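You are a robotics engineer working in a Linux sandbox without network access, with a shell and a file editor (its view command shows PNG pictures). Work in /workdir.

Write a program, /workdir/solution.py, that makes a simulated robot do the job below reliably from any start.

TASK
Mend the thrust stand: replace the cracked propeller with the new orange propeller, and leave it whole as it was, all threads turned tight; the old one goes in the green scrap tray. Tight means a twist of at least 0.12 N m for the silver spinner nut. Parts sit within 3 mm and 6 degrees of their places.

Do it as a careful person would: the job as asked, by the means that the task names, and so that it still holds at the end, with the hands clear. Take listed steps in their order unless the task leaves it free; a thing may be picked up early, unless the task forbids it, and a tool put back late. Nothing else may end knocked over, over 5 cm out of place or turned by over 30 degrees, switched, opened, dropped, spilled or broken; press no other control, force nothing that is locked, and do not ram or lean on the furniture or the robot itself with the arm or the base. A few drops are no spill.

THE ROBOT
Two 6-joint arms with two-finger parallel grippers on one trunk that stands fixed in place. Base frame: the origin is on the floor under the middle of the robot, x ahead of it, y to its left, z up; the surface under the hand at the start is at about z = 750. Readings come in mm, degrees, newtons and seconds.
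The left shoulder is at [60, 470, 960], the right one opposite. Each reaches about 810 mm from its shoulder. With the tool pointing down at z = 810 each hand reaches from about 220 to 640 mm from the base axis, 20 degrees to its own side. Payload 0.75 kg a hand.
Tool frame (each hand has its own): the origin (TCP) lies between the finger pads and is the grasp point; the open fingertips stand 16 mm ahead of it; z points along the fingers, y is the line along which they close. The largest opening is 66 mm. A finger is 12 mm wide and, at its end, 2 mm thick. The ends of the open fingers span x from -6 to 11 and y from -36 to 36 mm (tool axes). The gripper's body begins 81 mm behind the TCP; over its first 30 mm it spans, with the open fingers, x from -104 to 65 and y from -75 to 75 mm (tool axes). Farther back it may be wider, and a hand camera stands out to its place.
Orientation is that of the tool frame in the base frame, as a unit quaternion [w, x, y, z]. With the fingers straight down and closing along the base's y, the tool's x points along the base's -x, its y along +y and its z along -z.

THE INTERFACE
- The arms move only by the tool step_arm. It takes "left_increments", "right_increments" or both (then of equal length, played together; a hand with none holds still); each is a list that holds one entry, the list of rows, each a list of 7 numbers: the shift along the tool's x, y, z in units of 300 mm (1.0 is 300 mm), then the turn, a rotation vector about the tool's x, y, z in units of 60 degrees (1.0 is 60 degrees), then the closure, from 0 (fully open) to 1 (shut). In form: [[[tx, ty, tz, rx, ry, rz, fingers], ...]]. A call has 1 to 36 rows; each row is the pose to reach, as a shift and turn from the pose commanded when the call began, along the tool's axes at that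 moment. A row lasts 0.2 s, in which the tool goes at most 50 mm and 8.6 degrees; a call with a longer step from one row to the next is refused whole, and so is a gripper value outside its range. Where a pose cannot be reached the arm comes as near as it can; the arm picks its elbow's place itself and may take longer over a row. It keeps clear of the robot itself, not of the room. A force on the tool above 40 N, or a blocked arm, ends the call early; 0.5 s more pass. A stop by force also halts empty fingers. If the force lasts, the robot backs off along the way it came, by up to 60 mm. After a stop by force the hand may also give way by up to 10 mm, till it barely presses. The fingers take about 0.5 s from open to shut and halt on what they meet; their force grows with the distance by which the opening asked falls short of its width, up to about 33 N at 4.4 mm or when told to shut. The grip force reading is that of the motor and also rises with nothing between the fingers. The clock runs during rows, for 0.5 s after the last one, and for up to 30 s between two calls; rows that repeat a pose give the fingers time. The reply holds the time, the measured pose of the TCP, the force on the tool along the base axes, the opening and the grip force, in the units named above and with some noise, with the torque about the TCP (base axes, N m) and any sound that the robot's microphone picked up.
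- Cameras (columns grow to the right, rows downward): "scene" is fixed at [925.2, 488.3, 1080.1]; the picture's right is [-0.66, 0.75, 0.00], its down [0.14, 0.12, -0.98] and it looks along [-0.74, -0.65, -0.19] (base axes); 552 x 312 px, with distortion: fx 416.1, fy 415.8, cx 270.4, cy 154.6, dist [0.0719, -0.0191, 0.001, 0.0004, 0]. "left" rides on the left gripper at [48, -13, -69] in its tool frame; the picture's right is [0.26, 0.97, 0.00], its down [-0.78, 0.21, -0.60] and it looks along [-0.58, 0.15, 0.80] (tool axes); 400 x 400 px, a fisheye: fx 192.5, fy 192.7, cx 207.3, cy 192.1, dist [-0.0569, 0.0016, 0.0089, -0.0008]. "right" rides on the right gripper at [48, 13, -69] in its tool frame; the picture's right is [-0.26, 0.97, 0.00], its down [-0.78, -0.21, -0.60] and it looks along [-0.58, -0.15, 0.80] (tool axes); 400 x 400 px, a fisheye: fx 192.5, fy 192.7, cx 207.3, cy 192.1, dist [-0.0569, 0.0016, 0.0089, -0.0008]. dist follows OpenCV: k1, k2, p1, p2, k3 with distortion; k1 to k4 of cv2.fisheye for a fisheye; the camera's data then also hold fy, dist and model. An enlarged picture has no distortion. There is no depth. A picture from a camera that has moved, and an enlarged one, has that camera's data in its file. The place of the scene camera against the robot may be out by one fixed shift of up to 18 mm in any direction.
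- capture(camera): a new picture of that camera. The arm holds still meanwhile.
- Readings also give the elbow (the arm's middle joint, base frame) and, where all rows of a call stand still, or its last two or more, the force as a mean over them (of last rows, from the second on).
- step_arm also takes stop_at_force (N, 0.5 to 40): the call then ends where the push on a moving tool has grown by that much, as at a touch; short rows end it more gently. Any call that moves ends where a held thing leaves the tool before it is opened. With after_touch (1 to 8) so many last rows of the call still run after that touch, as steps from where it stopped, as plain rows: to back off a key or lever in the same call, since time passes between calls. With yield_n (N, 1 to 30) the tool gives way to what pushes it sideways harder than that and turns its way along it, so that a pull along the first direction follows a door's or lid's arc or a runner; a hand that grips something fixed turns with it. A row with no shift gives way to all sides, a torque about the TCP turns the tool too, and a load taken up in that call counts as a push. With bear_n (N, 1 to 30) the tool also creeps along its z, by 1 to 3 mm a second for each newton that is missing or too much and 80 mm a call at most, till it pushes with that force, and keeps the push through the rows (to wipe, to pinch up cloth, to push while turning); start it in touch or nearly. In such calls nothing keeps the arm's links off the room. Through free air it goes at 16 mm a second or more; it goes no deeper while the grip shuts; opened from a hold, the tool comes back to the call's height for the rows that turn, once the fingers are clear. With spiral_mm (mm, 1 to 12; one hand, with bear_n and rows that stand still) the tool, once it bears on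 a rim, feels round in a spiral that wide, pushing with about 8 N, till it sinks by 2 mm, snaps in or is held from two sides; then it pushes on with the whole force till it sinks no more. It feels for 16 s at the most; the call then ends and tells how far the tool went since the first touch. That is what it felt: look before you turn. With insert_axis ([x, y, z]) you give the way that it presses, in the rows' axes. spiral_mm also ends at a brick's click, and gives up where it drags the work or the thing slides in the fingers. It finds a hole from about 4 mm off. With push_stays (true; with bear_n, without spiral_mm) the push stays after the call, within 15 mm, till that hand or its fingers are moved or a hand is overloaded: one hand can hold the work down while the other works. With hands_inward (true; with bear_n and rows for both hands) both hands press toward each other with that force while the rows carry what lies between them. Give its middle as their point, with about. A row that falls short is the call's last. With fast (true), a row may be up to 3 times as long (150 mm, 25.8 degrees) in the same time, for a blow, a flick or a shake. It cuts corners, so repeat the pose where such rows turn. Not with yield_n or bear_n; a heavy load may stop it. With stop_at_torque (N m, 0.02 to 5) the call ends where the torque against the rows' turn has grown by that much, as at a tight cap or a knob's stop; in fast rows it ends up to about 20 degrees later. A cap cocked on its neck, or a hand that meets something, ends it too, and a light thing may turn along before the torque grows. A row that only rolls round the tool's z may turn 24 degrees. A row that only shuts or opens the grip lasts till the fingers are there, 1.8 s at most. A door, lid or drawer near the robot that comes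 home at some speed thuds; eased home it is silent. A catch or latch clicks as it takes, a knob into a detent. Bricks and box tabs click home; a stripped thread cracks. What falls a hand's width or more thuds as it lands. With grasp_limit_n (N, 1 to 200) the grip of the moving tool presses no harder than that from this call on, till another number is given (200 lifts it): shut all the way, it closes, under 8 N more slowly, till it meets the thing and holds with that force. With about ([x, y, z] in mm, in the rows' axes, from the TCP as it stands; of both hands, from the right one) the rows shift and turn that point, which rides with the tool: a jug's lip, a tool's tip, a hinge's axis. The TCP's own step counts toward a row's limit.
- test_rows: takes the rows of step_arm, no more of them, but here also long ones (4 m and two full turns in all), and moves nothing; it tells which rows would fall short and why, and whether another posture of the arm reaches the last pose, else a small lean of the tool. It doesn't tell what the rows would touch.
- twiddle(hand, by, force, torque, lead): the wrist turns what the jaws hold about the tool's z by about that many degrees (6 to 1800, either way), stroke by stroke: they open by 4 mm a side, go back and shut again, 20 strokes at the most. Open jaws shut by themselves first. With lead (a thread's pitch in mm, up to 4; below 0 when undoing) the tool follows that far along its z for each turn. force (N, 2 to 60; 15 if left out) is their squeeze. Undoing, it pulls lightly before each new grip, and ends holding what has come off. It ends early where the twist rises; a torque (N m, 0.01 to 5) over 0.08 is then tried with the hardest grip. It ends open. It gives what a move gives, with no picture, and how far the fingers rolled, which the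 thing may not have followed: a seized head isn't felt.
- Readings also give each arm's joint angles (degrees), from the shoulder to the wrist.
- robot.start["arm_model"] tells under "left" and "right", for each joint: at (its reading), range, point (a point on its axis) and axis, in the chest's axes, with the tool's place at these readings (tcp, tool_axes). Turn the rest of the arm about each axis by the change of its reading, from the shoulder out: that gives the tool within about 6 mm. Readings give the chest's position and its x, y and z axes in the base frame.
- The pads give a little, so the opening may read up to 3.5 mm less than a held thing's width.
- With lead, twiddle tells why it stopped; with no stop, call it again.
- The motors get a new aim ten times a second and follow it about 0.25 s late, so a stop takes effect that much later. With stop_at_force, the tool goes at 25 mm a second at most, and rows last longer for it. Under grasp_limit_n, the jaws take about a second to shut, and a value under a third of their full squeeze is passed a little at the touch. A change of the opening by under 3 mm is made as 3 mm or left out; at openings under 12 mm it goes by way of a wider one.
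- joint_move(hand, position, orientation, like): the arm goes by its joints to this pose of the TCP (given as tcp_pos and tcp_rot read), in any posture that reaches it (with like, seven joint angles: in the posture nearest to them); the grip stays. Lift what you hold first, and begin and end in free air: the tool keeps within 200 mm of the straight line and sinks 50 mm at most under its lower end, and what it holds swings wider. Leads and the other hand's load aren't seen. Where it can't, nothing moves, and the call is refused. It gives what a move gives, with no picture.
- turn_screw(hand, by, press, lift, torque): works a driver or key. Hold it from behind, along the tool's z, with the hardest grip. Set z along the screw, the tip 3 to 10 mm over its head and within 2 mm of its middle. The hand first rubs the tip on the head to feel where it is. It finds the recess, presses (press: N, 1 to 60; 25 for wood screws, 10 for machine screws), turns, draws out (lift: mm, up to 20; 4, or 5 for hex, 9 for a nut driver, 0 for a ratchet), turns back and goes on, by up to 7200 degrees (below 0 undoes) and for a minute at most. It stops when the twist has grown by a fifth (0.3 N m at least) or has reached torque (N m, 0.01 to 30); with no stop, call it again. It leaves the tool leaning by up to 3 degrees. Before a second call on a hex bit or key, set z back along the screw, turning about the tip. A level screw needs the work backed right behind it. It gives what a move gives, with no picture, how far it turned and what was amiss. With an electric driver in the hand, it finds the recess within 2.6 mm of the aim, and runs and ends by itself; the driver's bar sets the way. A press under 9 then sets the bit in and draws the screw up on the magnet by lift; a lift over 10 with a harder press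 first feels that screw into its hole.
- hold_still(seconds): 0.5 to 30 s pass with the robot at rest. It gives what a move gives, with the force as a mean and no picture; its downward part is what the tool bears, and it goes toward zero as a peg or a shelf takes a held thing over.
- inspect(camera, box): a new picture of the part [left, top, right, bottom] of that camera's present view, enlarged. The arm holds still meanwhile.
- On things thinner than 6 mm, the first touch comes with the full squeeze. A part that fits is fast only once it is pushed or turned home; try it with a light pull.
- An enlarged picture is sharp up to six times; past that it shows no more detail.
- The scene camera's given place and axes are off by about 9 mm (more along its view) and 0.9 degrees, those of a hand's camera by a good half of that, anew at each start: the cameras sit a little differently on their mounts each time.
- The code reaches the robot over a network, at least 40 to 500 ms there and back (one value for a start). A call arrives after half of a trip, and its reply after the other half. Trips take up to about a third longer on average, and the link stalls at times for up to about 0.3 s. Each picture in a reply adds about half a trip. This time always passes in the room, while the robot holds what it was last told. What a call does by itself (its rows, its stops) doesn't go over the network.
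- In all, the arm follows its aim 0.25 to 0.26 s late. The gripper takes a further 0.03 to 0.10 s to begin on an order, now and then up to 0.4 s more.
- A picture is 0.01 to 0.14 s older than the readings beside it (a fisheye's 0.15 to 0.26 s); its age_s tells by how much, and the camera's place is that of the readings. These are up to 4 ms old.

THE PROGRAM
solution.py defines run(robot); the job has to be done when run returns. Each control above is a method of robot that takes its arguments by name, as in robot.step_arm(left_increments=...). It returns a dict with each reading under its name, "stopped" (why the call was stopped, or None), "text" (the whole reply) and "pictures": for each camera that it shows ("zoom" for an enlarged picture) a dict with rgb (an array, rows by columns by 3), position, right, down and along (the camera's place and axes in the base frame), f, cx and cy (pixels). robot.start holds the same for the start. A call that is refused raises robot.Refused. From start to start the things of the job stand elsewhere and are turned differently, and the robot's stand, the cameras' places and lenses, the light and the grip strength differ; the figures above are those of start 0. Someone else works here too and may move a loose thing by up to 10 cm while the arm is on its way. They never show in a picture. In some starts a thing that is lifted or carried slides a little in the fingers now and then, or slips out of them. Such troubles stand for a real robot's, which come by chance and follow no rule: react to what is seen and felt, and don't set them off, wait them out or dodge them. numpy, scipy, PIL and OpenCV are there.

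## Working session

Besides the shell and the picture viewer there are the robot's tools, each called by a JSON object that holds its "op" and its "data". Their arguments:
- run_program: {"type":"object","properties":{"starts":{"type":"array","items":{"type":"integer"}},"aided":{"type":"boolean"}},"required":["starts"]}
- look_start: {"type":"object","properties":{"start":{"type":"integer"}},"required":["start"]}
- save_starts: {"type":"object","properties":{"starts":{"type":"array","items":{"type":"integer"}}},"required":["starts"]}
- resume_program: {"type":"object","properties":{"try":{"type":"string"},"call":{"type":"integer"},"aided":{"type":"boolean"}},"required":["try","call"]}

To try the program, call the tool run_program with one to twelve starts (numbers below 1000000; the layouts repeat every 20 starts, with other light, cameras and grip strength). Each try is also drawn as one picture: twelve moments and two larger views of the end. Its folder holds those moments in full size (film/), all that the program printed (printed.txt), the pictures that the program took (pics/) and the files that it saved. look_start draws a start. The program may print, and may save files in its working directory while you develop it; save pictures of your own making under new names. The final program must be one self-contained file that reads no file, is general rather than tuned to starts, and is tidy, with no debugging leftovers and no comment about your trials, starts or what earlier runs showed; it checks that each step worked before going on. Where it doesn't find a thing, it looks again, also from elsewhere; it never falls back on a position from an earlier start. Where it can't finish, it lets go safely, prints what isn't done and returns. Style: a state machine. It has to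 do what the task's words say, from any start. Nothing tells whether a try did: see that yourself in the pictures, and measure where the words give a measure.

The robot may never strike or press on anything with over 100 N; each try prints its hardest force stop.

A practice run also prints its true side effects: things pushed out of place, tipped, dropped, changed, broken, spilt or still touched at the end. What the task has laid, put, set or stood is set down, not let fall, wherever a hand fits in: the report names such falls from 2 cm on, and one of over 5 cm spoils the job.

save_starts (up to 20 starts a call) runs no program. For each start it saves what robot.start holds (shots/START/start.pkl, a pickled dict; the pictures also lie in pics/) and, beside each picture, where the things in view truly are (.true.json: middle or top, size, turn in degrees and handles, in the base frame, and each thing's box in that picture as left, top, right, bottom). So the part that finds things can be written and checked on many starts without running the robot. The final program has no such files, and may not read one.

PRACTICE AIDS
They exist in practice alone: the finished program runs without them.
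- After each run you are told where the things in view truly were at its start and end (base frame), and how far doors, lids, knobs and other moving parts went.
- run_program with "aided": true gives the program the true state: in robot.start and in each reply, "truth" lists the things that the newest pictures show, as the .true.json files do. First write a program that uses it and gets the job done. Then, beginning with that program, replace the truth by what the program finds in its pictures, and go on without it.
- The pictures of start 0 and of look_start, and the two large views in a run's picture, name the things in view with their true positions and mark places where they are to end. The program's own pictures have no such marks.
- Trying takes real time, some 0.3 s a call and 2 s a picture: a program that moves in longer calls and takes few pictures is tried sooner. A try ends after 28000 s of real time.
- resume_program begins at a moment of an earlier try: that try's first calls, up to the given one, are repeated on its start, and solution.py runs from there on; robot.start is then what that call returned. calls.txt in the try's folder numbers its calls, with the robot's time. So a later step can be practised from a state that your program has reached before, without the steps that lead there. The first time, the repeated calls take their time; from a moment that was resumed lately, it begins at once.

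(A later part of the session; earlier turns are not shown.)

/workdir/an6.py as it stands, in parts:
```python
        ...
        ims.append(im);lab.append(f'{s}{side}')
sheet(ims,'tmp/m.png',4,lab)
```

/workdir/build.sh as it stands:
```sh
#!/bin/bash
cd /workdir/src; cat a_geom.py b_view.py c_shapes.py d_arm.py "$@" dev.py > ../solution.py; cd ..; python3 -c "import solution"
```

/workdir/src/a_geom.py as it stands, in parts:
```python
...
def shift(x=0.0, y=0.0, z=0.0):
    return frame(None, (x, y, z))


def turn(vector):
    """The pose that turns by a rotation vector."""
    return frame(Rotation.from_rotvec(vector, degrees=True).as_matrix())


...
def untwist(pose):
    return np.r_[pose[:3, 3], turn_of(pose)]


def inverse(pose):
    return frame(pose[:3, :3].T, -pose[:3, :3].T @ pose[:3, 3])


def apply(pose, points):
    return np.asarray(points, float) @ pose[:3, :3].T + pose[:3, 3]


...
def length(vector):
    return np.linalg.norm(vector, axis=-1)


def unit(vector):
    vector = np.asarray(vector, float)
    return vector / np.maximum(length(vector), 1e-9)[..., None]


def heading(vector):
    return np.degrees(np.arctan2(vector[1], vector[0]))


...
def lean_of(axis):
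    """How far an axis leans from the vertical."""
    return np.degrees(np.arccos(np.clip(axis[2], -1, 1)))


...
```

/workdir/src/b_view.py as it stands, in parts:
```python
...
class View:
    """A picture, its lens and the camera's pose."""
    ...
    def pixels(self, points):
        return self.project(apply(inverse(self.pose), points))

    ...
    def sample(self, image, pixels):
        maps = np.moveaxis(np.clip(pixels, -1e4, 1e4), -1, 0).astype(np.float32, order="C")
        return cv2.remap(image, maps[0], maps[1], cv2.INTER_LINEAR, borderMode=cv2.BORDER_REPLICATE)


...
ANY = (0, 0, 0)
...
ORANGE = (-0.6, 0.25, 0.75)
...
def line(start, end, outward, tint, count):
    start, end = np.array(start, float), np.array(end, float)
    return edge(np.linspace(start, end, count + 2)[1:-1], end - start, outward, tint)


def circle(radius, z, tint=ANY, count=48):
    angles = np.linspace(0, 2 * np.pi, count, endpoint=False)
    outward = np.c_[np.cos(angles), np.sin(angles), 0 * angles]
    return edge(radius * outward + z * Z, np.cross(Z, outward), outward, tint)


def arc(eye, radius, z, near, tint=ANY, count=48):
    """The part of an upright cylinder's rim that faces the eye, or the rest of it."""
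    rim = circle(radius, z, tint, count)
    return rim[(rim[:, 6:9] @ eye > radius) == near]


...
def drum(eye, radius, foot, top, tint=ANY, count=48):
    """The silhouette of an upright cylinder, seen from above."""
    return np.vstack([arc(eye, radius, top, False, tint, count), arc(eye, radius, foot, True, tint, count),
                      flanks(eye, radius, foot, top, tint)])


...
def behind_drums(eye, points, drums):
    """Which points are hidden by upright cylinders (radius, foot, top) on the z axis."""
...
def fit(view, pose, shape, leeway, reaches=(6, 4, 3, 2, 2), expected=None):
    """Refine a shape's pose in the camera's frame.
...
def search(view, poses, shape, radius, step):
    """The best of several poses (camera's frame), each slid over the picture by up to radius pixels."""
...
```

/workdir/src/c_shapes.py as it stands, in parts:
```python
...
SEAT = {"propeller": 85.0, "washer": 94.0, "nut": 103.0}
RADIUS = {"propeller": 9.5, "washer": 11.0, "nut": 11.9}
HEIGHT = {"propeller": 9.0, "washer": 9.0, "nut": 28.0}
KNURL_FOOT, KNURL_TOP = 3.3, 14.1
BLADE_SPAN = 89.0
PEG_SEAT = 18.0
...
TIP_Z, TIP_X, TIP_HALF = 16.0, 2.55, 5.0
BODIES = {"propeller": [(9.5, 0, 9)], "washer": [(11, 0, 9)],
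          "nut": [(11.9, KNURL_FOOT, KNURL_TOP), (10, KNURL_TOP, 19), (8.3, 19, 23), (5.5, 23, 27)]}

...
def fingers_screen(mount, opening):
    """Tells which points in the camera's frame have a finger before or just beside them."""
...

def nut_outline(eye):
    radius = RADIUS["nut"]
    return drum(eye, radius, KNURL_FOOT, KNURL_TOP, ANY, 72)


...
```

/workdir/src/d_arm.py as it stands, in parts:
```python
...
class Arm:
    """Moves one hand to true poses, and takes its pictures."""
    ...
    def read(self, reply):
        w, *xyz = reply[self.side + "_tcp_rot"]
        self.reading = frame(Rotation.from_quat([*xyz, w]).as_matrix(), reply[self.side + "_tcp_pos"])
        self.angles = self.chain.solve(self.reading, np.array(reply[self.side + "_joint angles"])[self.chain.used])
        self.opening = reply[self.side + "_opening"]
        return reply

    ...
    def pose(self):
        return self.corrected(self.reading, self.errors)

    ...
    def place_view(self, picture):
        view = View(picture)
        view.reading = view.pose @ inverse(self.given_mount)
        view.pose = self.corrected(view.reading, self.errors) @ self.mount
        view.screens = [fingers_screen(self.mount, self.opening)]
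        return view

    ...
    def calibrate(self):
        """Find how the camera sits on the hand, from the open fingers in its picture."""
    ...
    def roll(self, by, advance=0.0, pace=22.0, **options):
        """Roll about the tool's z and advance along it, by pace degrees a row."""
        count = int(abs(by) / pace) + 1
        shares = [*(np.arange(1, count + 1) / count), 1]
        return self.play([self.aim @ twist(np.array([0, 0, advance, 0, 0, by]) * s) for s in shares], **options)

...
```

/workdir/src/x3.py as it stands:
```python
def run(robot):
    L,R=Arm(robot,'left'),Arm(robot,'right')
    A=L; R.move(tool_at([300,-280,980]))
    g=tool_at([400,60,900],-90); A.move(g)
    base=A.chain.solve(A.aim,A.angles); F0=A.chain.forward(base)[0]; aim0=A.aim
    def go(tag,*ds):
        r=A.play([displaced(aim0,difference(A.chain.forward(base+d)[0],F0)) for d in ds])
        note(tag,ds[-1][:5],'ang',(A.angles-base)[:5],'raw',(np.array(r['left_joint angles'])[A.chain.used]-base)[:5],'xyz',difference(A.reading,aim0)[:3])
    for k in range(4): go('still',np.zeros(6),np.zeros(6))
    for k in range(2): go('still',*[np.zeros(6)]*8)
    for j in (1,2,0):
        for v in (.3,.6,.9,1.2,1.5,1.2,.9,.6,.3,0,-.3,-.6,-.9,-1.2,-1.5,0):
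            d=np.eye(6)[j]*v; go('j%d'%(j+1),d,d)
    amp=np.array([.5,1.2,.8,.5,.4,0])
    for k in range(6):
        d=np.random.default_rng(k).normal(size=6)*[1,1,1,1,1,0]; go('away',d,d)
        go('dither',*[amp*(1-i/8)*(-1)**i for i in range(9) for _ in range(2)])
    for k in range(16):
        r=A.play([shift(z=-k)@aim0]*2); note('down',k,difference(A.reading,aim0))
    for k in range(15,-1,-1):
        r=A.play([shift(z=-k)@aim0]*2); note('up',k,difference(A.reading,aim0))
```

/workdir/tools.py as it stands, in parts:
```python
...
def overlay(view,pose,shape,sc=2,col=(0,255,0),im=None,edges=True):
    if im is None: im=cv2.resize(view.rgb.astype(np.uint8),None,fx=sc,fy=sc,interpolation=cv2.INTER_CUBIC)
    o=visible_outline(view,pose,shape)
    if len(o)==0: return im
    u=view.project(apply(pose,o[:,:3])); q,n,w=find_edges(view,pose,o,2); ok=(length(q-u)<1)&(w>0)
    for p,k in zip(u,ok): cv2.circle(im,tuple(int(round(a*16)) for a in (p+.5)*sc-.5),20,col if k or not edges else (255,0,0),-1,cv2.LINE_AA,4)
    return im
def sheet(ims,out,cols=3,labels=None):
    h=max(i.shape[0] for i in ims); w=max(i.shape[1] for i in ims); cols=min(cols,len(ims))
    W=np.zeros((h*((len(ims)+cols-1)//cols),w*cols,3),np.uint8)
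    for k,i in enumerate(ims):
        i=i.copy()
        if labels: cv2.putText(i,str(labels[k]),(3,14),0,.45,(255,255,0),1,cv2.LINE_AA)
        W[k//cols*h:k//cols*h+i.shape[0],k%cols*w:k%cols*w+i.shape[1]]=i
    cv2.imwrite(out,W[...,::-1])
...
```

```bash
cd /workdir && cat runs/010_start0/notes.txt | cut -c1-170
```

```text
still [0. 0. 0. 0. 0.] ang [-0.09  0.37 -0.64 -0.32  0.8 ] raw [-0.15  0.36 -0.5  -0.3   0.7 ] xyz [ 1.21  1.54 -0.09]
still [0. 0. 0. 0. 0.] ang [-0.08  0.3  -0.54 -0.33  0.65] raw [-0.05  0.36 -0.6  -0.3   0.7 ] xyz [1.31 1.44 0.01]
still [0. 0. 0. 0. 0.] ang [-0.07  0.33 -0.62 -0.33  0.7 ] raw [-0.05  0.36 -0.6  -0.3   0.7 ] xyz [1.31 1.24 0.11]
still [0. 0. 0. 0. 0.] ang [-0.07  0.37 -0.69 -0.33  0.73] raw [-0.05  0.36 -0.6  -0.3   0.7 ] xyz [1.41 1.14 0.11]
still [0. 0. 0. 0. 0.] ang [-0.06  0.44 -0.84 -0.33  0.81] raw [-0.05  0.36 -0.7  -0.3   0.7 ] xyz [1.51 0.84 0.21]
still [0. 0. 0. 0. 0.] ang [-0.05  0.48 -0.91 -0.33  0.84] raw [-0.05  0.46 -0.8  -0.3   0.7 ] xyz [1.51 0.64 0.21]
j2 [0.  0.3 0.  0.  0. ] ang [-0.01  0.46 -0.76 -0.38  0.25] raw [-0.05  0.46 -0.7  -0.3   0.2 ] xyz [ 2.31 -0.56 -0.39]
j2 [0.  0.6 0.  0.  0. ] ang [-0.05  0.83 -0.76 -0.31  0.57] raw [-0.05  0.76 -0.6  -0.3   0.5 ] xyz [ 1.51  0.64 -3.79]
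j2 [0.  0.9 0.  0.  0. ] ang [-0.03  0.77 -0.28 -0.33 -0.07] raw [-0.05  0.76 -0.3  -0.3   0.  ] xyz [ 1.61  0.34 -5.69]
j2 [0.  1.2 0.  0.  0. ] ang [-0.06  1.01 -0.34 -0.29  0.19] raw [-0.05  0.96 -0.3  -0.3   0.2 ] xyz [ 1.11  1.14 -7.69]
j2 [0.  1.5 0.  0.  0. ] ang [-0.02  1.28  0.04 -0.36  0.02] raw [-0.05  1.36 -0.1  -0.3   0.2 ] xyz [  0.21   2.04 -12.09]
j2 [0.  1.2 0.  0.  0. ] ang [-0.02  1.43 -0.23 -0.34  0.37] raw [-0.05  1.36 -0.1  -0.3   0.3 ] xyz [  0.01   2.14 -12.09]
j2 [0.  0.9 0.  0.  0. ] ang [-0.02  1.43 -0.23 -0.34  0.37] raw [-0.05  1.36 -0.2  -0.3   0.3 ] xyz [  0.01   2.14 -12.09]
j2 [0.  0.6 0.  0.  0. ] ang [-0.02  1.35 -0.26 -0.33  0.59] raw [-0.05  1.36 -0.3  -0.3   0.7 ] xyz [ -0.39   2.54 -11.19]
j2 [0.  0.3 0.  0.  0. ] ang [-0.01  1.41 -0.4  -0.34  0.56] raw [-0.05  1.36 -0.3  -0.3   0.5 ] xyz [  0.01   2.04 -10.99]
j2 [0. 0. 0. 0. 0.] ang [ 0.04  1.37 -0.48 -0.45  0.69] raw [-0.05  1.36 -0.5  -0.4   0.7 ] xyz [ -0.09   2.04 -10.19]
j2 [-0.  -0.3 -0.  -0.  -0. ] ang [-0.01  1.42 -0.66 -0.35  0.69] raw [-0.05  1.36 -0.5  -0.4   0.6 ] xyz [ 0.41  1.54 -9.79]
j2 [-0.  -0.6 -0.  -0.  -0. ] ang [-0.03  1.35 -0.59 -0.35  0.69] raw [-0.05  1.36 -0.6  -0.4   0.7 ] xyz [ 0.41  1.84 -9.49]
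j2 [-0.  -0.9 -0.  -0.  -0. ] ang [-0.04  0.75 -0.59 -0.09  0.34] raw [ 0.05  0.76 -0.6  -0.2   0.4 ] xyz [ 0.91 -0.06 -3.99]
j2 [-0.  -1.2 -0.  -0.  -0. ] ang [ 0.03  0.3  -0.7  -0.26  0.35] raw [ 0.05  0.26 -0.6  -0.3   0.2 ] xyz [ 1.41 -0.76  0.81]
j2 [-0.  -1.5 -0.  -0.  -0. ] ang [ 0.01  0.16 -0.49 -0.23  0.61] raw [ 0.05  0.26 -0.6  -0.3   0.7 ] xyz [0.41 0.64 1.01]
j2 [0. 0. 0. 0. 0.] ang [-0.01  0.2  -0.57 -0.24  0.55] raw [-0.05  0.16 -0.6  -0.3   0.5 ] xyz [0.91 0.34 1.11]
j3 [0.  0.  0.3 0.  0. ] ang [-0.    0.2  -0.38 -0.27  0.01] raw [-0.05  0.26 -0.4  -0.3   0.1 ] xyz [ 1.61 -0.46  0.11]
j3 [0.  0.  0.6 0.  0. ] ang [ 0.04  0.3  -0.47 -0.33  0.58] raw [-0.05  0.26 -0.4  -0.3   0.5 ] xyz [ 0.41  0.74 -0.39]
j3 [0.  0.  0.9 0.  0. ] ang [ 0.02  0.24  0.55 -0.31 -0.15] raw [-0.05  0.26  0.5  -0.3  -0.1 ] xyz [-0.59  2.14 -5.09]
j3 [0.  0.  1.2 0.  0. ] ang [ 0.02  0.34  0.65 -0.29 -0.12] raw [-0.05  0.26  0.7  -0.3  -0.1 ] xyz [-1.09  2.54 -6.49]
j3 [0.  0.  1.5 0.  0. ] ang [-0.03  0.27  0.86 -0.22  0.42] raw [-0.05  0.26  0.9  -0.3   0.5 ] xyz [-2.59  4.84 -6.89]
j3 [0.  0.  1.2 0.  0. ] ang [ 0.01  0.34  0.71 -0.33  0.64] raw [-0.05  0.26  0.8  -0.3   0.6 ] xyz [-2.69  4.94 -6.69]
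j3 [0.  0.  0.9 0.  0. ] ang [-0.02  0.31  0.78 -0.23  0.35] raw [-0.05  0.26  0.8  -0.3   0.4 ] xyz [-2.29  4.34 -6.89]
j3 [0.  0.  0.6 0.  0. ] ang [ 0.02  0.33  0.46 -0.25  0.42] raw [-0.05  0.36  0.5  -0.3   0.5 ] xyz [-1.79  3.34 -5.39]
j3 [0.  0.  0.3 0.  0. ] ang [-0.    0.3  -0.09 -0.29  0.66] raw [-0.05  0.36 -0.1  -0.3   0.7 ] xyz [-0.59  2.34 -2.29]
j3 [0. 0. 0. 0. 0.] ang [ 0.01  0.35 -0.2  -0.31  0.49] raw [-0.05  0.36 -0.2  -0.3   0.5 ] xyz [ 0.01  1.54 -2.19]
j3 [-0.  -0.  -0.3 -0.  -0. ] ang [ 0.01  0.39 -0.86 -0.34  0.77] raw [-0.05  0.36 -0.8  -0.3   0.7 ] xyz [1.21 0.24 0.81]
j3 [-0.  -0.  -0.6 -0.  -0. ] ang [-0.01  0.43 -1.12 -0.26  0.64] raw [-0.05  0.36 -1.   -0.3   0.6 ] xyz [ 2.11 -0.96  1.81]
j3 [-0.  -0.  -0.9 -0.  -0. ] ang [-0.01  0.49 -1.28 -0.26  0.73] raw [-0.05  0.36 -1.   -0.3   0.5 ] xyz [ 2.31 -1.16  2.01]
j3 [-0.  -0.  -1.2 -0.  -0. ] ang [ 0.02  0.51 -2.04 -0.32  0.9 ] raw [-0.05  0.36 -1.8  -0.3   0.7 ] xyz [ 3.81 -3.16  5.81]
j3 [-0.  -0.  -1.5 -0.  -0. ] ang [ 0.02  0.38 -1.87 -0.36  0.41] raw [-0.05  0.36 -1.8  -0.3   0.3 ] xyz [ 4.61 -3.96  6.21]
j3 [0. 0. 0. 0. 0.] ang [ 0.03  0.44 -1.15 -0.39  0.55] raw [-0.05  0.36 -1.1  -0.3   0.5 ] xyz [ 2.41 -1.26  1.81]
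j1 [0.3 0.  0.  0.  0. ] ang [ 0.03  0.45 -1.09 -0.38  0.61] raw [-0.05  0.46 -1.   -0.3   0.6 ] xyz [ 2.11 -0.96  1.51]
j1 [0.6 0.  0.  0.  0. ] ang [ 0.35  0.51 -1.2  -0.38  0.65] raw [ 0.35  0.46 -1.   -0.3   0.6 ] xyz [-0.09 -3.06  1.51]
j1 [0.9 0.  0.  0.  0. ] ang [ 0.57  0.61 -1.35 -0.35  0.93] raw [ 0.55  0.46 -1.   -0.3   0.6 ] xyz [-1.99 -4.06  1.31]
j1 [1.2 0.  0.  0.  0. ] ang [ 0.94  0.42 -0.58 -0.33  0.58] raw [ 0.95  0.46 -0.7  -0.3   0.6 ] xyz [-5.89 -4.86 -0.89]
j1 [1.5 0.  0.  0.  0. ] ang [ 1.31  0.51 -0.72 -0.33  0.63] raw [ 1.35  0.46 -0.7  -0.4   0.6 ] xyz [-8.39 -7.26 -0.99]
j1 [1.2 0.  0.  0.  0. ] ang [ 1.32  0.53 -0.75 -0.33  0.65] raw [ 1.35  0.46 -0.7  -0.4   0.6 ] xyz [-8.39 -7.36 -0.99]
j1 [0.9 0.  0.  0.  0. ] ang [ 1.31  0.42 -0.57 -0.34  0.46] raw [ 1.35  0.46 -0.7  -0.4   0.6 ] xyz [-8.29 -7.26 -0.89]
j1 [0.6 0.  0.  0.  0. ] ang [ 0.96  0.43 -0.6  -0.34  0.47] raw [ 0.95  0.46 -0.7  -0.4   0.6 ] xyz [-5.69 -5.26 -0.89]
j1 [0.3 0.  0.  0.  0. ] ang [ 0.61  0.42 -0.63 -0.34  0.5 ] raw [ 0.65  0.46 -0.7  -0.4   0.6 ] xyz [-3.19 -3.26 -0.69]
j1 [0. 0. 0. 0. 0.] ang [ 0.38  0.42 -0.6  -0.34  0.48] raw [ 0.35  0.46 -0.7  -0.4   0.6 ] xyz [-1.49 -1.86 -0.79]
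j1 [-0.3 -0.  -0.  -0.  -0. ] ang [-0.    0.43 -0.66 -0.34  0.53] raw [ 0.05  0.46 -0.7  -0.4   0.6 ] xyz [ 1.31  0.34 -0.59]
j1 [-0.6 -0.  -0.  -0.  -0. ] ang [-0.18  0.42 -0.59 -0.34  0.46] raw [-0.15  0.46 -0.7  -0.4   0.6 ] xyz [ 2.51  1.44 -0.89]
j1 [-0.9 -0.  -0.  -0.  -0. ] ang [-0.53  0.5  -0.69 -0.35  0.49] raw [-0.55  0.46 -0.7  -0.4   0.6 ] xyz [ 5.21  3.34 -1.09]
j1 [-1.2 -0.  -0.  -0.  -0. ] ang [-0.84  0.45 -0.63 -0.35  0.48] raw [-0.85  0.46 -0.7  -0.4   0.6 ] xyz [ 7.31  5.34 -0.89]
j1 [-1.5 -0.  -0.  -0.  -0. ] ang [-1.19  0.46 -0.66 -0.36  0.38] raw [-1.15  0.46 -0.7  -0.4   0.4 ] xyz [10.11  7.14 -0.89]
j1 [0. 0. 0. 0. 0.] ang [-0.05  0.59 -0.66 -0.36  0.25] raw [-0.05  0.56 -0.6  -0.4   0.2 ] xyz [ 2.21  0.04 -2.09]
away [ 0.13 -0.13  0.64  0.1  -0.54] ang [-0.05  0.56 -0.37 -0.36 -0.  ] raw [-0.05  0.56 -0.3  -0.4  -0.1 ] xyz [ 2.01  0.24 -3.29]
dither [0. 0. 0. 0. 0.] ang [-0.09  0.97 -0.87 -0.2   0.52] raw [-0.05  0.96 -0.8  -0.2   0.5 ] xyz [ 1.81  0.24 -4.59]
away [ 0.35  0.82  0.33 -1.3   0.91] ang [-0.06  0.89 -0.53 -1.18  0.93] raw [-0.05  0.96 -0.6  -1.3   1.  ] xyz [ 2.41  4.34 -5.49]
dither [0. 0. 0. 0. 0.] ang [-0.04  1.07 -0.5  -0.31  0.07] raw [-0.05  1.06 -0.5  -0.2   0.1 ] xyz [ 1.71  0.24 -7.39]
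away [ 0.19 -0.52 -0.41 -2.44  1.8 ] ang [-0.05  1.12 -0.83 -2.31  2.49] raw [-0.05  1.06 -0.7  -2.3   2.4 ] xyz [ 2.61 10.14 -5.79]
dither [0. 0. 0. 0. 0.] ang [-0.11  1.09 -0.87 -0.21  0.29] raw [-0.05  0.96 -0.6  -0.3   0.1 ] xyz [ 2.41 -0.16 -5.69]
away [ 2.04 -2.56  0.42 -0.57 -0.45] ang [ 2.12 -0.83 -0.69 -0.99  0.17] raw [ 2.05 -0.94 -0.6  -0.9   0.1 ] xyz [-10.99 -12.46  11.41]
dither [0. 0. 0. 0. 0.] ang [-0.01  0.85 -0.64 -0.2   0.42] raw [-0.05  0.86 -0.6  -0.2   0.4 ] xyz [ 0.91  0.14 -4.59]
away [-0.65 -0.17  1.66  0.66 -1.64] ang [-0.31  0.89  0.47  0.23 -1.12] raw [-0.35  0.76  0.7   0.2  -1.3 ] xyz [  2.31   0.54 -10.79]
dither [0. 0. 0. 0. 0.] ang [-0.04  1.05 -1.04 -0.22  0.39] raw [-0.05  1.16 -1.2  -0.2   0.5 ] xyz [ 2.21 -0.86 -4.39]
away [-0.8  -1.32 -0.25  0.42  1.14] ang [-0.45  0.47 -1.15 -0.06  1.53] raw [-0.45  0.46 -1.1  -0.    1.5 ] xyz [2.81 3.54 1.61]
dither [0. 0. 0. 0. 0.] ang [ 0.06  0.61 -0.11 -0.31  0.14] raw [ 0.05  0.66 -0.3  -0.2   0.3 ] xyz [ 0.01  0.74 -5.09]
down 0 [ 0.11  0.74 -4.99  0.69  0.17 -0.03]
down 1 [ 0.51  0.24 -4.89  0.45  0.09 -0.03]
down 2 [ 0.71 -0.06 -4.49  0.45  0.09 -0.03]
down 3 [ 1.61 -0.76 -4.69  0.29 -0.07 -0.03]
down 4 [ 1.91 -1.06 -4.79  0.2  -0.15 -0.03]
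down 5 [ 2.11 -1.26 -4.89  0.12 -0.24 -0.03]
down 6 [ 2.01 -1.26 -4.99  0.12 -0.24 -0.03]
down 7 [ 2.41 -1.66 -5.19 -0.04 -0.4  -0.03]
down 8 [ 2.31 -1.86 -6.29 -0.04 -0.4  -0.03]
down 9 [ 2.61 -2.26 -6.79 -0.28 -0.48 -0.03]
down 10 [ 2.41 -1.56 -8.39 -0.12 -0.32 -0.03]
down 11 [ 2.51 -1.66 -8.69 -0.12 -0.48 -0.03]
down 12 [  2.31  -1.36 -10.49  -0.04  -0.4   -0.03]
down 13 [  2.41  -1.46 -10.89  -0.12  -0.48  -0.03]
down 14 [  2.51  -1.56 -11.49  -0.2   -0.4   -0.03]
down 15 [  2.51  -1.56 -11.69  -0.12  -0.48  -0.03]
up 15 [  2.41  -1.46 -11.89  -0.12  -0.48  -0.03]
up 14 [  2.31  -1.36 -12.09  -0.12  -0.48  -0.03]
up 13 [  2.21  -1.26 -12.29  -0.12  -0.48  -0.03]
up 12 [  1.81  -0.66 -12.19   0.12  -0.24  -0.03]
up 11 [  1.41  -0.16 -12.29   0.29  -0.24  -0.03]
up 10 [  1.01  -0.06 -12.39   0.29  -0.24  -0.03]
up 9 [  0.71   0.24 -12.29   0.45  -0.07  -0.03]
up 8 [  0.71   0.84 -11.19   0.61   0.09  -0.03]
up 7 [  0.81   0.74 -10.99   0.53   0.01  -0.03]
up 6 [  0.51   1.04 -10.89   0.61   0.09  -0.03]
up 5 [ 0.71  0.44 -8.79  0.61  0.09 -0.03]
up 4 [ 0.51  0.64 -8.59  0.61  0.09 -0.03]
up 3 [ 0.61  0.54 -8.39  0.61  0.09 -0.03]
up 2 [ 0.21  1.04 -8.29  0.77  0.25 -0.03]
up 1 [ 0.11  1.14 -8.09  0.77  0.25 -0.03]
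up 0 [-0.19  1.54 -7.79  0.85  0.33 -0.03]
```

```bash
cd /workdir && cat > an9.py <<'E'
from tools import *
import json
from PIL import Image
def load(p):
    d=json.load(open(p.replace('.png','.json'))); d['rgb']=np.array(Image.open(p).convert('RGB')); return View(d)
v=load('runs/008_start7/pics/124_zoom.png')
print(v.focal,v.centre,v.pose[:3,3],v.size)
# resample on the vertical plane through the axis facing the camera
c=np.array([325,30,858.]); side=unit(np.cross(Z,v.pose[:3,3]-c))
a=np.arange(-30,30,.05); z=np.arange(45,-20,-.05)
P=c+a[None,:,None]*side+z[:,None,None]*Z
im=v.sample(v.rgb,v.pixels(P)).astype(np.uint8)
for k in range(0,1300,40): im[k,::8]=255
for k in range(0,1200,40): im[::8,k]=255
cv2.imwrite('tmp/m.png',im[...,::-1])
print(np.degrees(np.arctan2(v.pose[2,3]-858,length(v.pose[:2,3]-c[:2]))))
E
python3 an9.py
```

```text
[2502.9 2502.9] [  80.6 -121.2] [1014.4   91.5 1087.6] [552 315]
18.35201929553783
```

View /workdir/tmp/m.png

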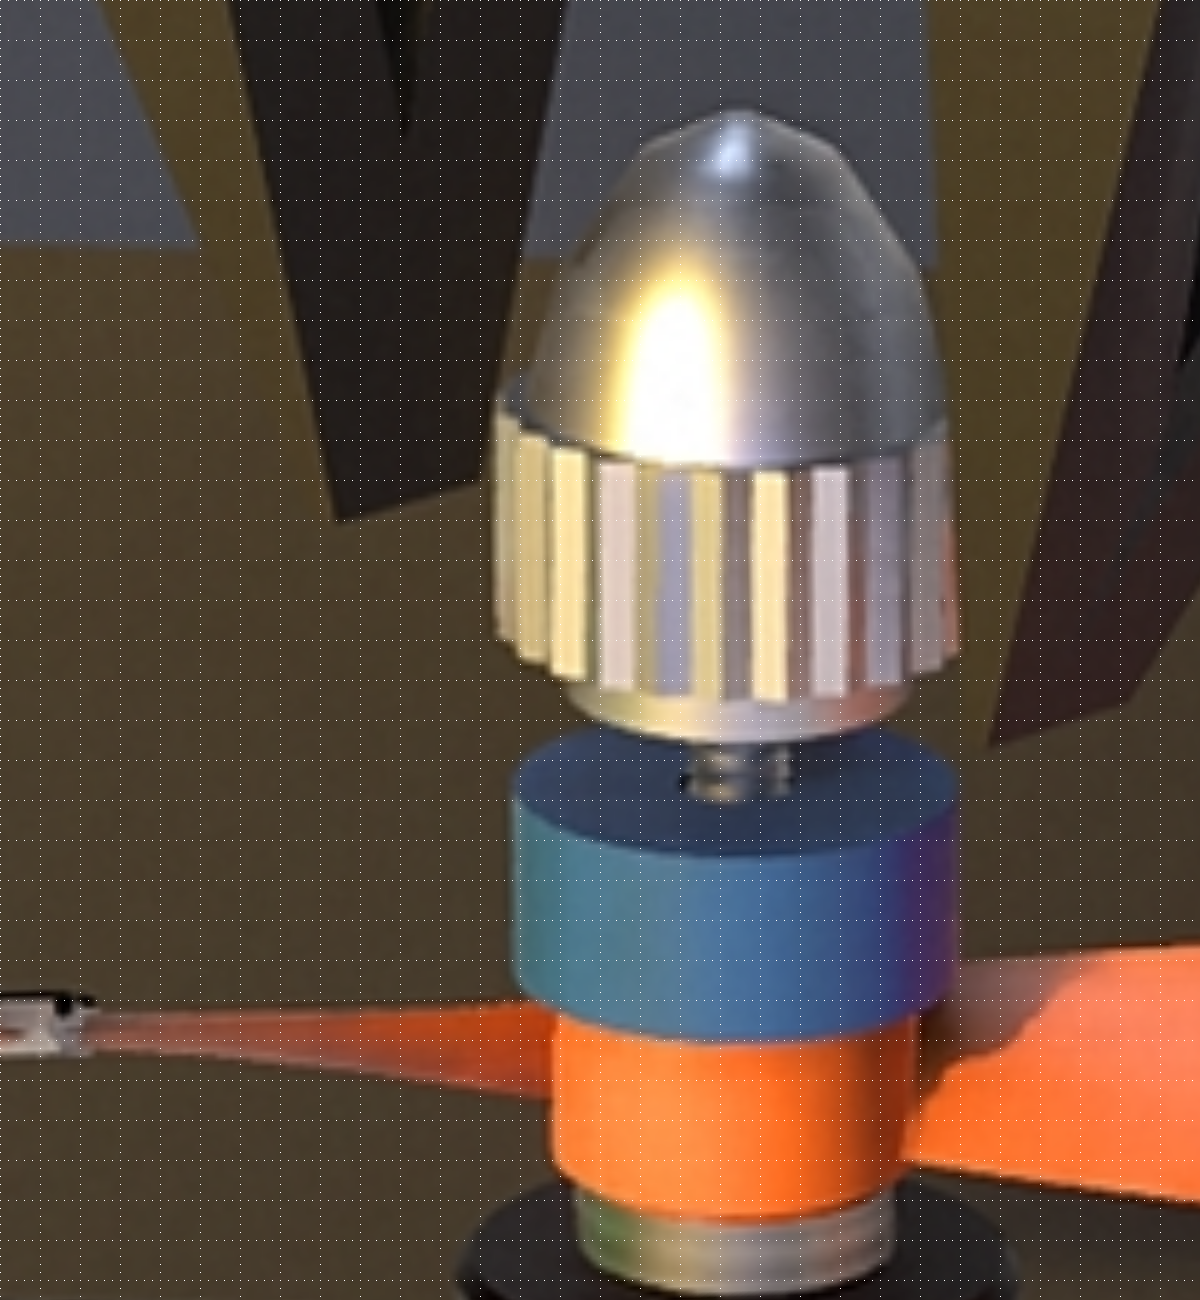

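```bash
cd /workdir && cat > an10.py <<'E'
from tools import *
from scipy.optimize import minimize
st,calls=pickle.load(open('runs/009_start7/log.pkl','rb'))
class Rb:
    start=st
    def inspect(s,**k): return calls[2][2]
A=Arm(Rb(),'left'); A.read(calls[1][2]); A.calibrate()
V=[]
for i,(n,k,r) in enumerate(calls):
    if n=='step_arm' and 'left_increments' in k: A.read(r)
    if n=='inspect' and k['camera']=='left' and i>85:
        v=A.place_view(r['pictures']['zoom']); v.opening=A.opening; V.append((i+1,v))
V=dict(V); print(list(V))
pickle.dump((A.mount,{i:(v.opening,calls[i-1][2]['pictures']['zoom']) for i,v in V.items()}),open('tmp/v9.pkl','wb'))
sheet([v.rgb.astype(np.uint8)[::2,::2] for v in V.values()],'tmp/m.png',10,list(V))
E
python3 an10.py
```

```text
[87, 89, 91, 93, 98, 101, 102, 108, 111, 113, 116, 118, 120, 122, 129, 132, 133, 139, 142, 144, 147, 149, 153, 155, 164, 167, 168, 170, 172, 173]
```

View /workdir/tmp/m.png

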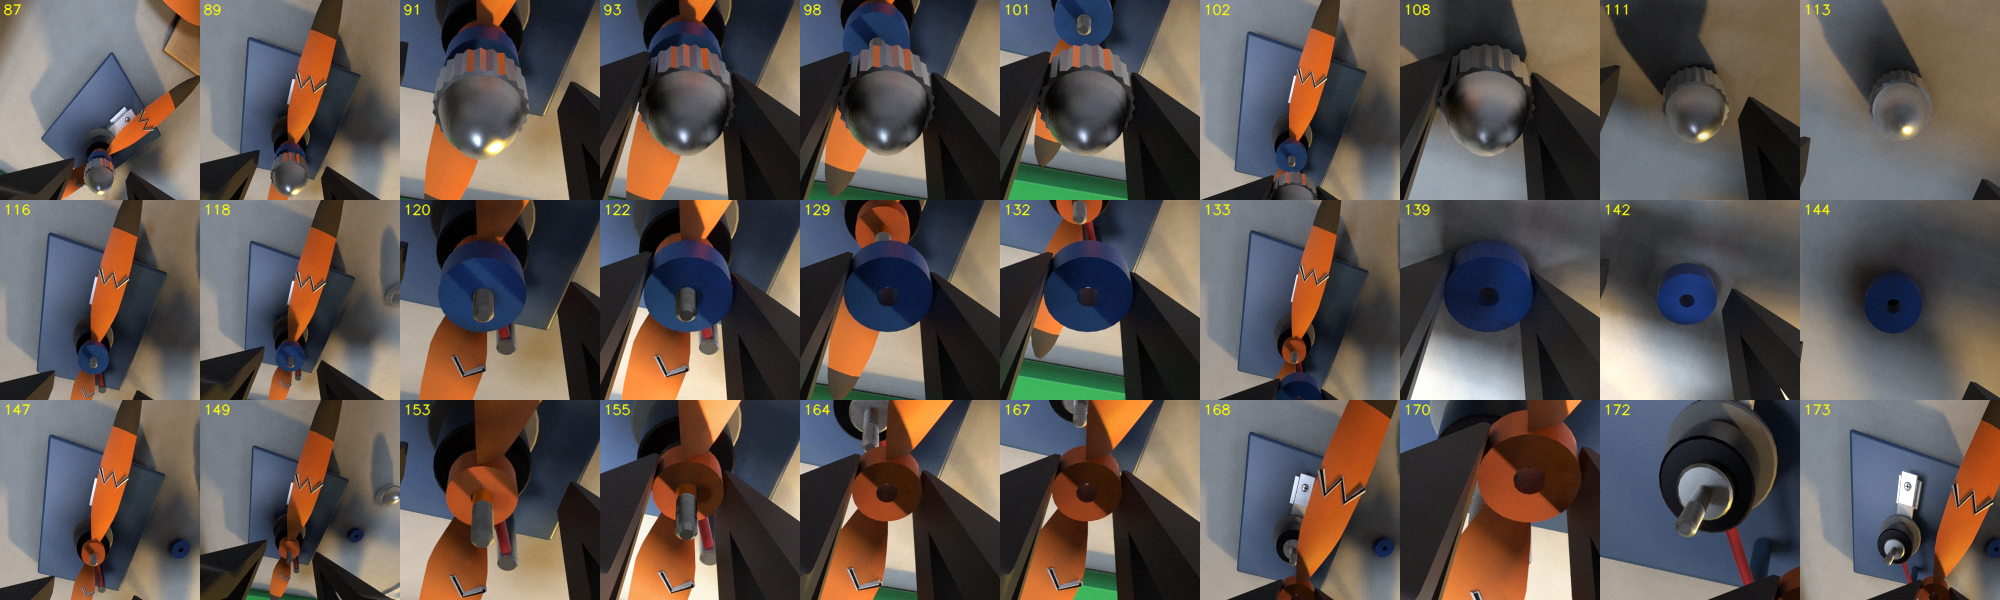

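```bash
cd /workdir && python3 - <<'E'
import re
s=open('src/c_shapes.py').read()
s=s.replace('RADIUS = {"propeller": 9.5, "washer": 11.0, "nut": 11.9}','RADIUS = {"propeller": 9.0, "washer": 11.0, "nut": 11.6}')
s=s.replace('KNURL_FOOT, KNURL_TOP = 3.3, 14.1\n','BORE_RADIUS = 2.75\nKNURL_FOOT, KNURL_TOP = 3.3, 14.1\nDOME = np.array([(10.4, 14.1), (9.0, 20.0), (5.2, 25.4), (0.0, 28.0)])\nBLADE = np.array([(14, 3.2, 2.4), (24, 6.0, 2.9), (38, 8.8, 3.0), (52, 9.0, 2.4), (68, 7.2, 1.5), (84, 4.0, 0.7)])\n')
s=s.replace('"propeller": [(9.5, 0, 9)]','"propeller": [(9, 0, 9)]').replace('(11.9, KNURL_FOOT','(11.6, KNURL_FOOT')
s=s.replace('''def nut_outline(eye):
    radius = RADIUS["nut"]
    return drum(eye, radius, KNURL_FOOT, KNURL_TOP, ANY, 72)
''','''def dome_outline(eye):
    """The silhouette of the nut's dome: it is that of the rings in its profile."""
    rings = np.vstack([circle(radius, z, ANY, 40) for radius, z in DOME[:-1]] + [circle(0.3, DOME[-1, 1], ANY, 4)])
    sight = turn(Z * heading(eye)) @ turn(Y * lean_of(unit(eye - KNURL_TOP * Z)))
    flat = apply(inverse(sight), rings[:, :3] - eye)
    corners = rings[cv2.convexHull((flat[:, :2] / flat[:, 2:]).astype(np.float32), returnPoints=False)[:, 0], :3]
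    sides = np.roll(corners, -1, 0) - corners
    return np.vstack([line(corner, corner + side, corner - KNURL_TOP * Z, ANY, int(length(side) // 1.5) + 1)
                      for corner, side in zip(corners, sides)])


def nut_outline(eye):
    radius = RADIUS["nut"]
    knurl = np.vstack([drum(eye, radius, KNURL_FOOT, KNURL_TOP), arc(eye, radius, KNURL_TOP, True)])
    return np.vstack([knurl[~behind_drums(eye, knurl[:, :3], BODIES["nut"][1:])], dome_outline(eye)])


def ring_outline(eye, kind, tint):
    radius, height = RADIUS[kind], HEIGHT[kind]
    return np.vstack([drum(eye, radius, 0, height, tint), arc(eye, radius, height, True),
                      circle(BORE_RADIUS, height, ANY, 16)])


def washer_outline(eye):
    return ring_outline(eye, "washer", ANY)


def hub_outline(eye):
    hub = ring_outline(eye, "propeller", ANY)
    return hub[(hub[:, 2] == HEIGHT["propeller"]) | (np.abs(hub[:, 1]) > 5)]


def blades_outline(eye=None):
    edges = []
    for end in (-1, 1):
        for side in (-1, 1):
            corners = BLADE * (end, end * side, side) + 4.5 * Z
            edges += [line(a, b, Y * end * side, ORANGE, 4) for a, b in zip(corners, corners[1:])]
    return np.vstack(edges)


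OUTLINES = {"nut": nut_outline, "washer": washer_outline, "propeller": hub_outline}
''')
open('src/c_shapes.py','w').write(s)
E
./build.sh x0.py x3.py; cat > an11.py <<'E'
from tools import *
mount,P=pickle.load(open('tmp/v9.pkl','rb'))
ims=[];lab=[]
for i,kind,x,z,sl in [(91,'nut',0,19,0),(93,'nut',0,19,0),(101,'nut',0,19,0),(108,'nut',0,19,0),(111,'nut',0,44,40),(113,'nut',0,89,60),(122,'washer',2.5,17.5,0),(132,'washer',2.5,17.5,0),(139,'washer',2.5,17.5,0),(142,'washer',2.5,42,40),(144,'washer',2.5,87,60),(155,'propeller',2.5,17.5,0),(167,'propeller',2.5,17.5,0),(170,'propeller',2.5,17.5,0),(164,'propeller',2.5,17.5,0)]:
    op,pic=P[i]; v=View(pic); v.screens=[fingers_screen(mount,op)]
    exp=inverse(mount)@shift(x,0,z)@turn(Y*180)
    sh=OUTLINES[kind]
    r=search(v,[shift(*(exp[:3,3]*(s-1)))@exp for s in (.96,1,1.04)],sh,sl+36,3)
    p,share,n=fit(v,r,sh,(10,10,5,2,2,.1),(8,6,4,3,3))
    print(i,kind,'%.2f'%share,n,untwist(mount@p@turn(Y*180)),op)
    ims.append(overlay(v,p,sh,1)); lab.append(i)
sheet(ims,'tmp/m.png',5,lab)
E
python3 an11.py
```

```text
91 nut 0.62 87 [ 0.78 -1.07 17.75 -0.01  2.22 -0.  ] 43.9
93 nut 0.84 84 [ 1.49 -0.01 17.95  0.12  0.63 -0.  ] 22.3
101 nut 0.68 67 [ 1.95 -0.01 17.99  0.01  1.82 -0.  ] 21.9
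108 nut 0.62 61 [ 1.08  0.15 18.18 -0.26 -0.19 -0.  ] 21.9
111 nut 0.73 103 [-1.81  5.75 29.24  0.29  1.14  0.  ] 44.0
113 nut 0.62 89 [-0.12  3.63 83.32  0.41 -1.16 -0.  ] 44.0
122 washer 0.78 53 [ 2.92  0.12 15.56 -0.07  0.39 -0.  ] 21.6
132 washer 0.95 61 [ 2.84  0.21 15.74 -0.38  0.48 -0.  ] 20.9
139 washer 0.94 60 [ 2.86  0.18 15.7  -0.25  0.39 -0.  ] 20.9
142 washer 0.99 92 [-1.69  8.13 24.89 -1.33 -1.1   0.  ] 43.9
144 washer 0.98 91 [ 2.23  4.32 82.71  0.03  0.04 -0.  ] 43.9
155 propeller 0.77 43 [ 3.02  0.08 17.28 -0.02  1.1  -0.  ] 17.3
167 propeller 0.94 50 [ 1.85  0.16 19.04 -0.06  0.76 -0.  ] 16.8
170 propeller 0.89 47 [ 2.02  0.14 18.72 -0.    0.8  -0.  ] 16.8
164 propeller 0.94 50 [ 1.91  0.13 18.95  0.01  0.8  -0.  ] 16.8
```

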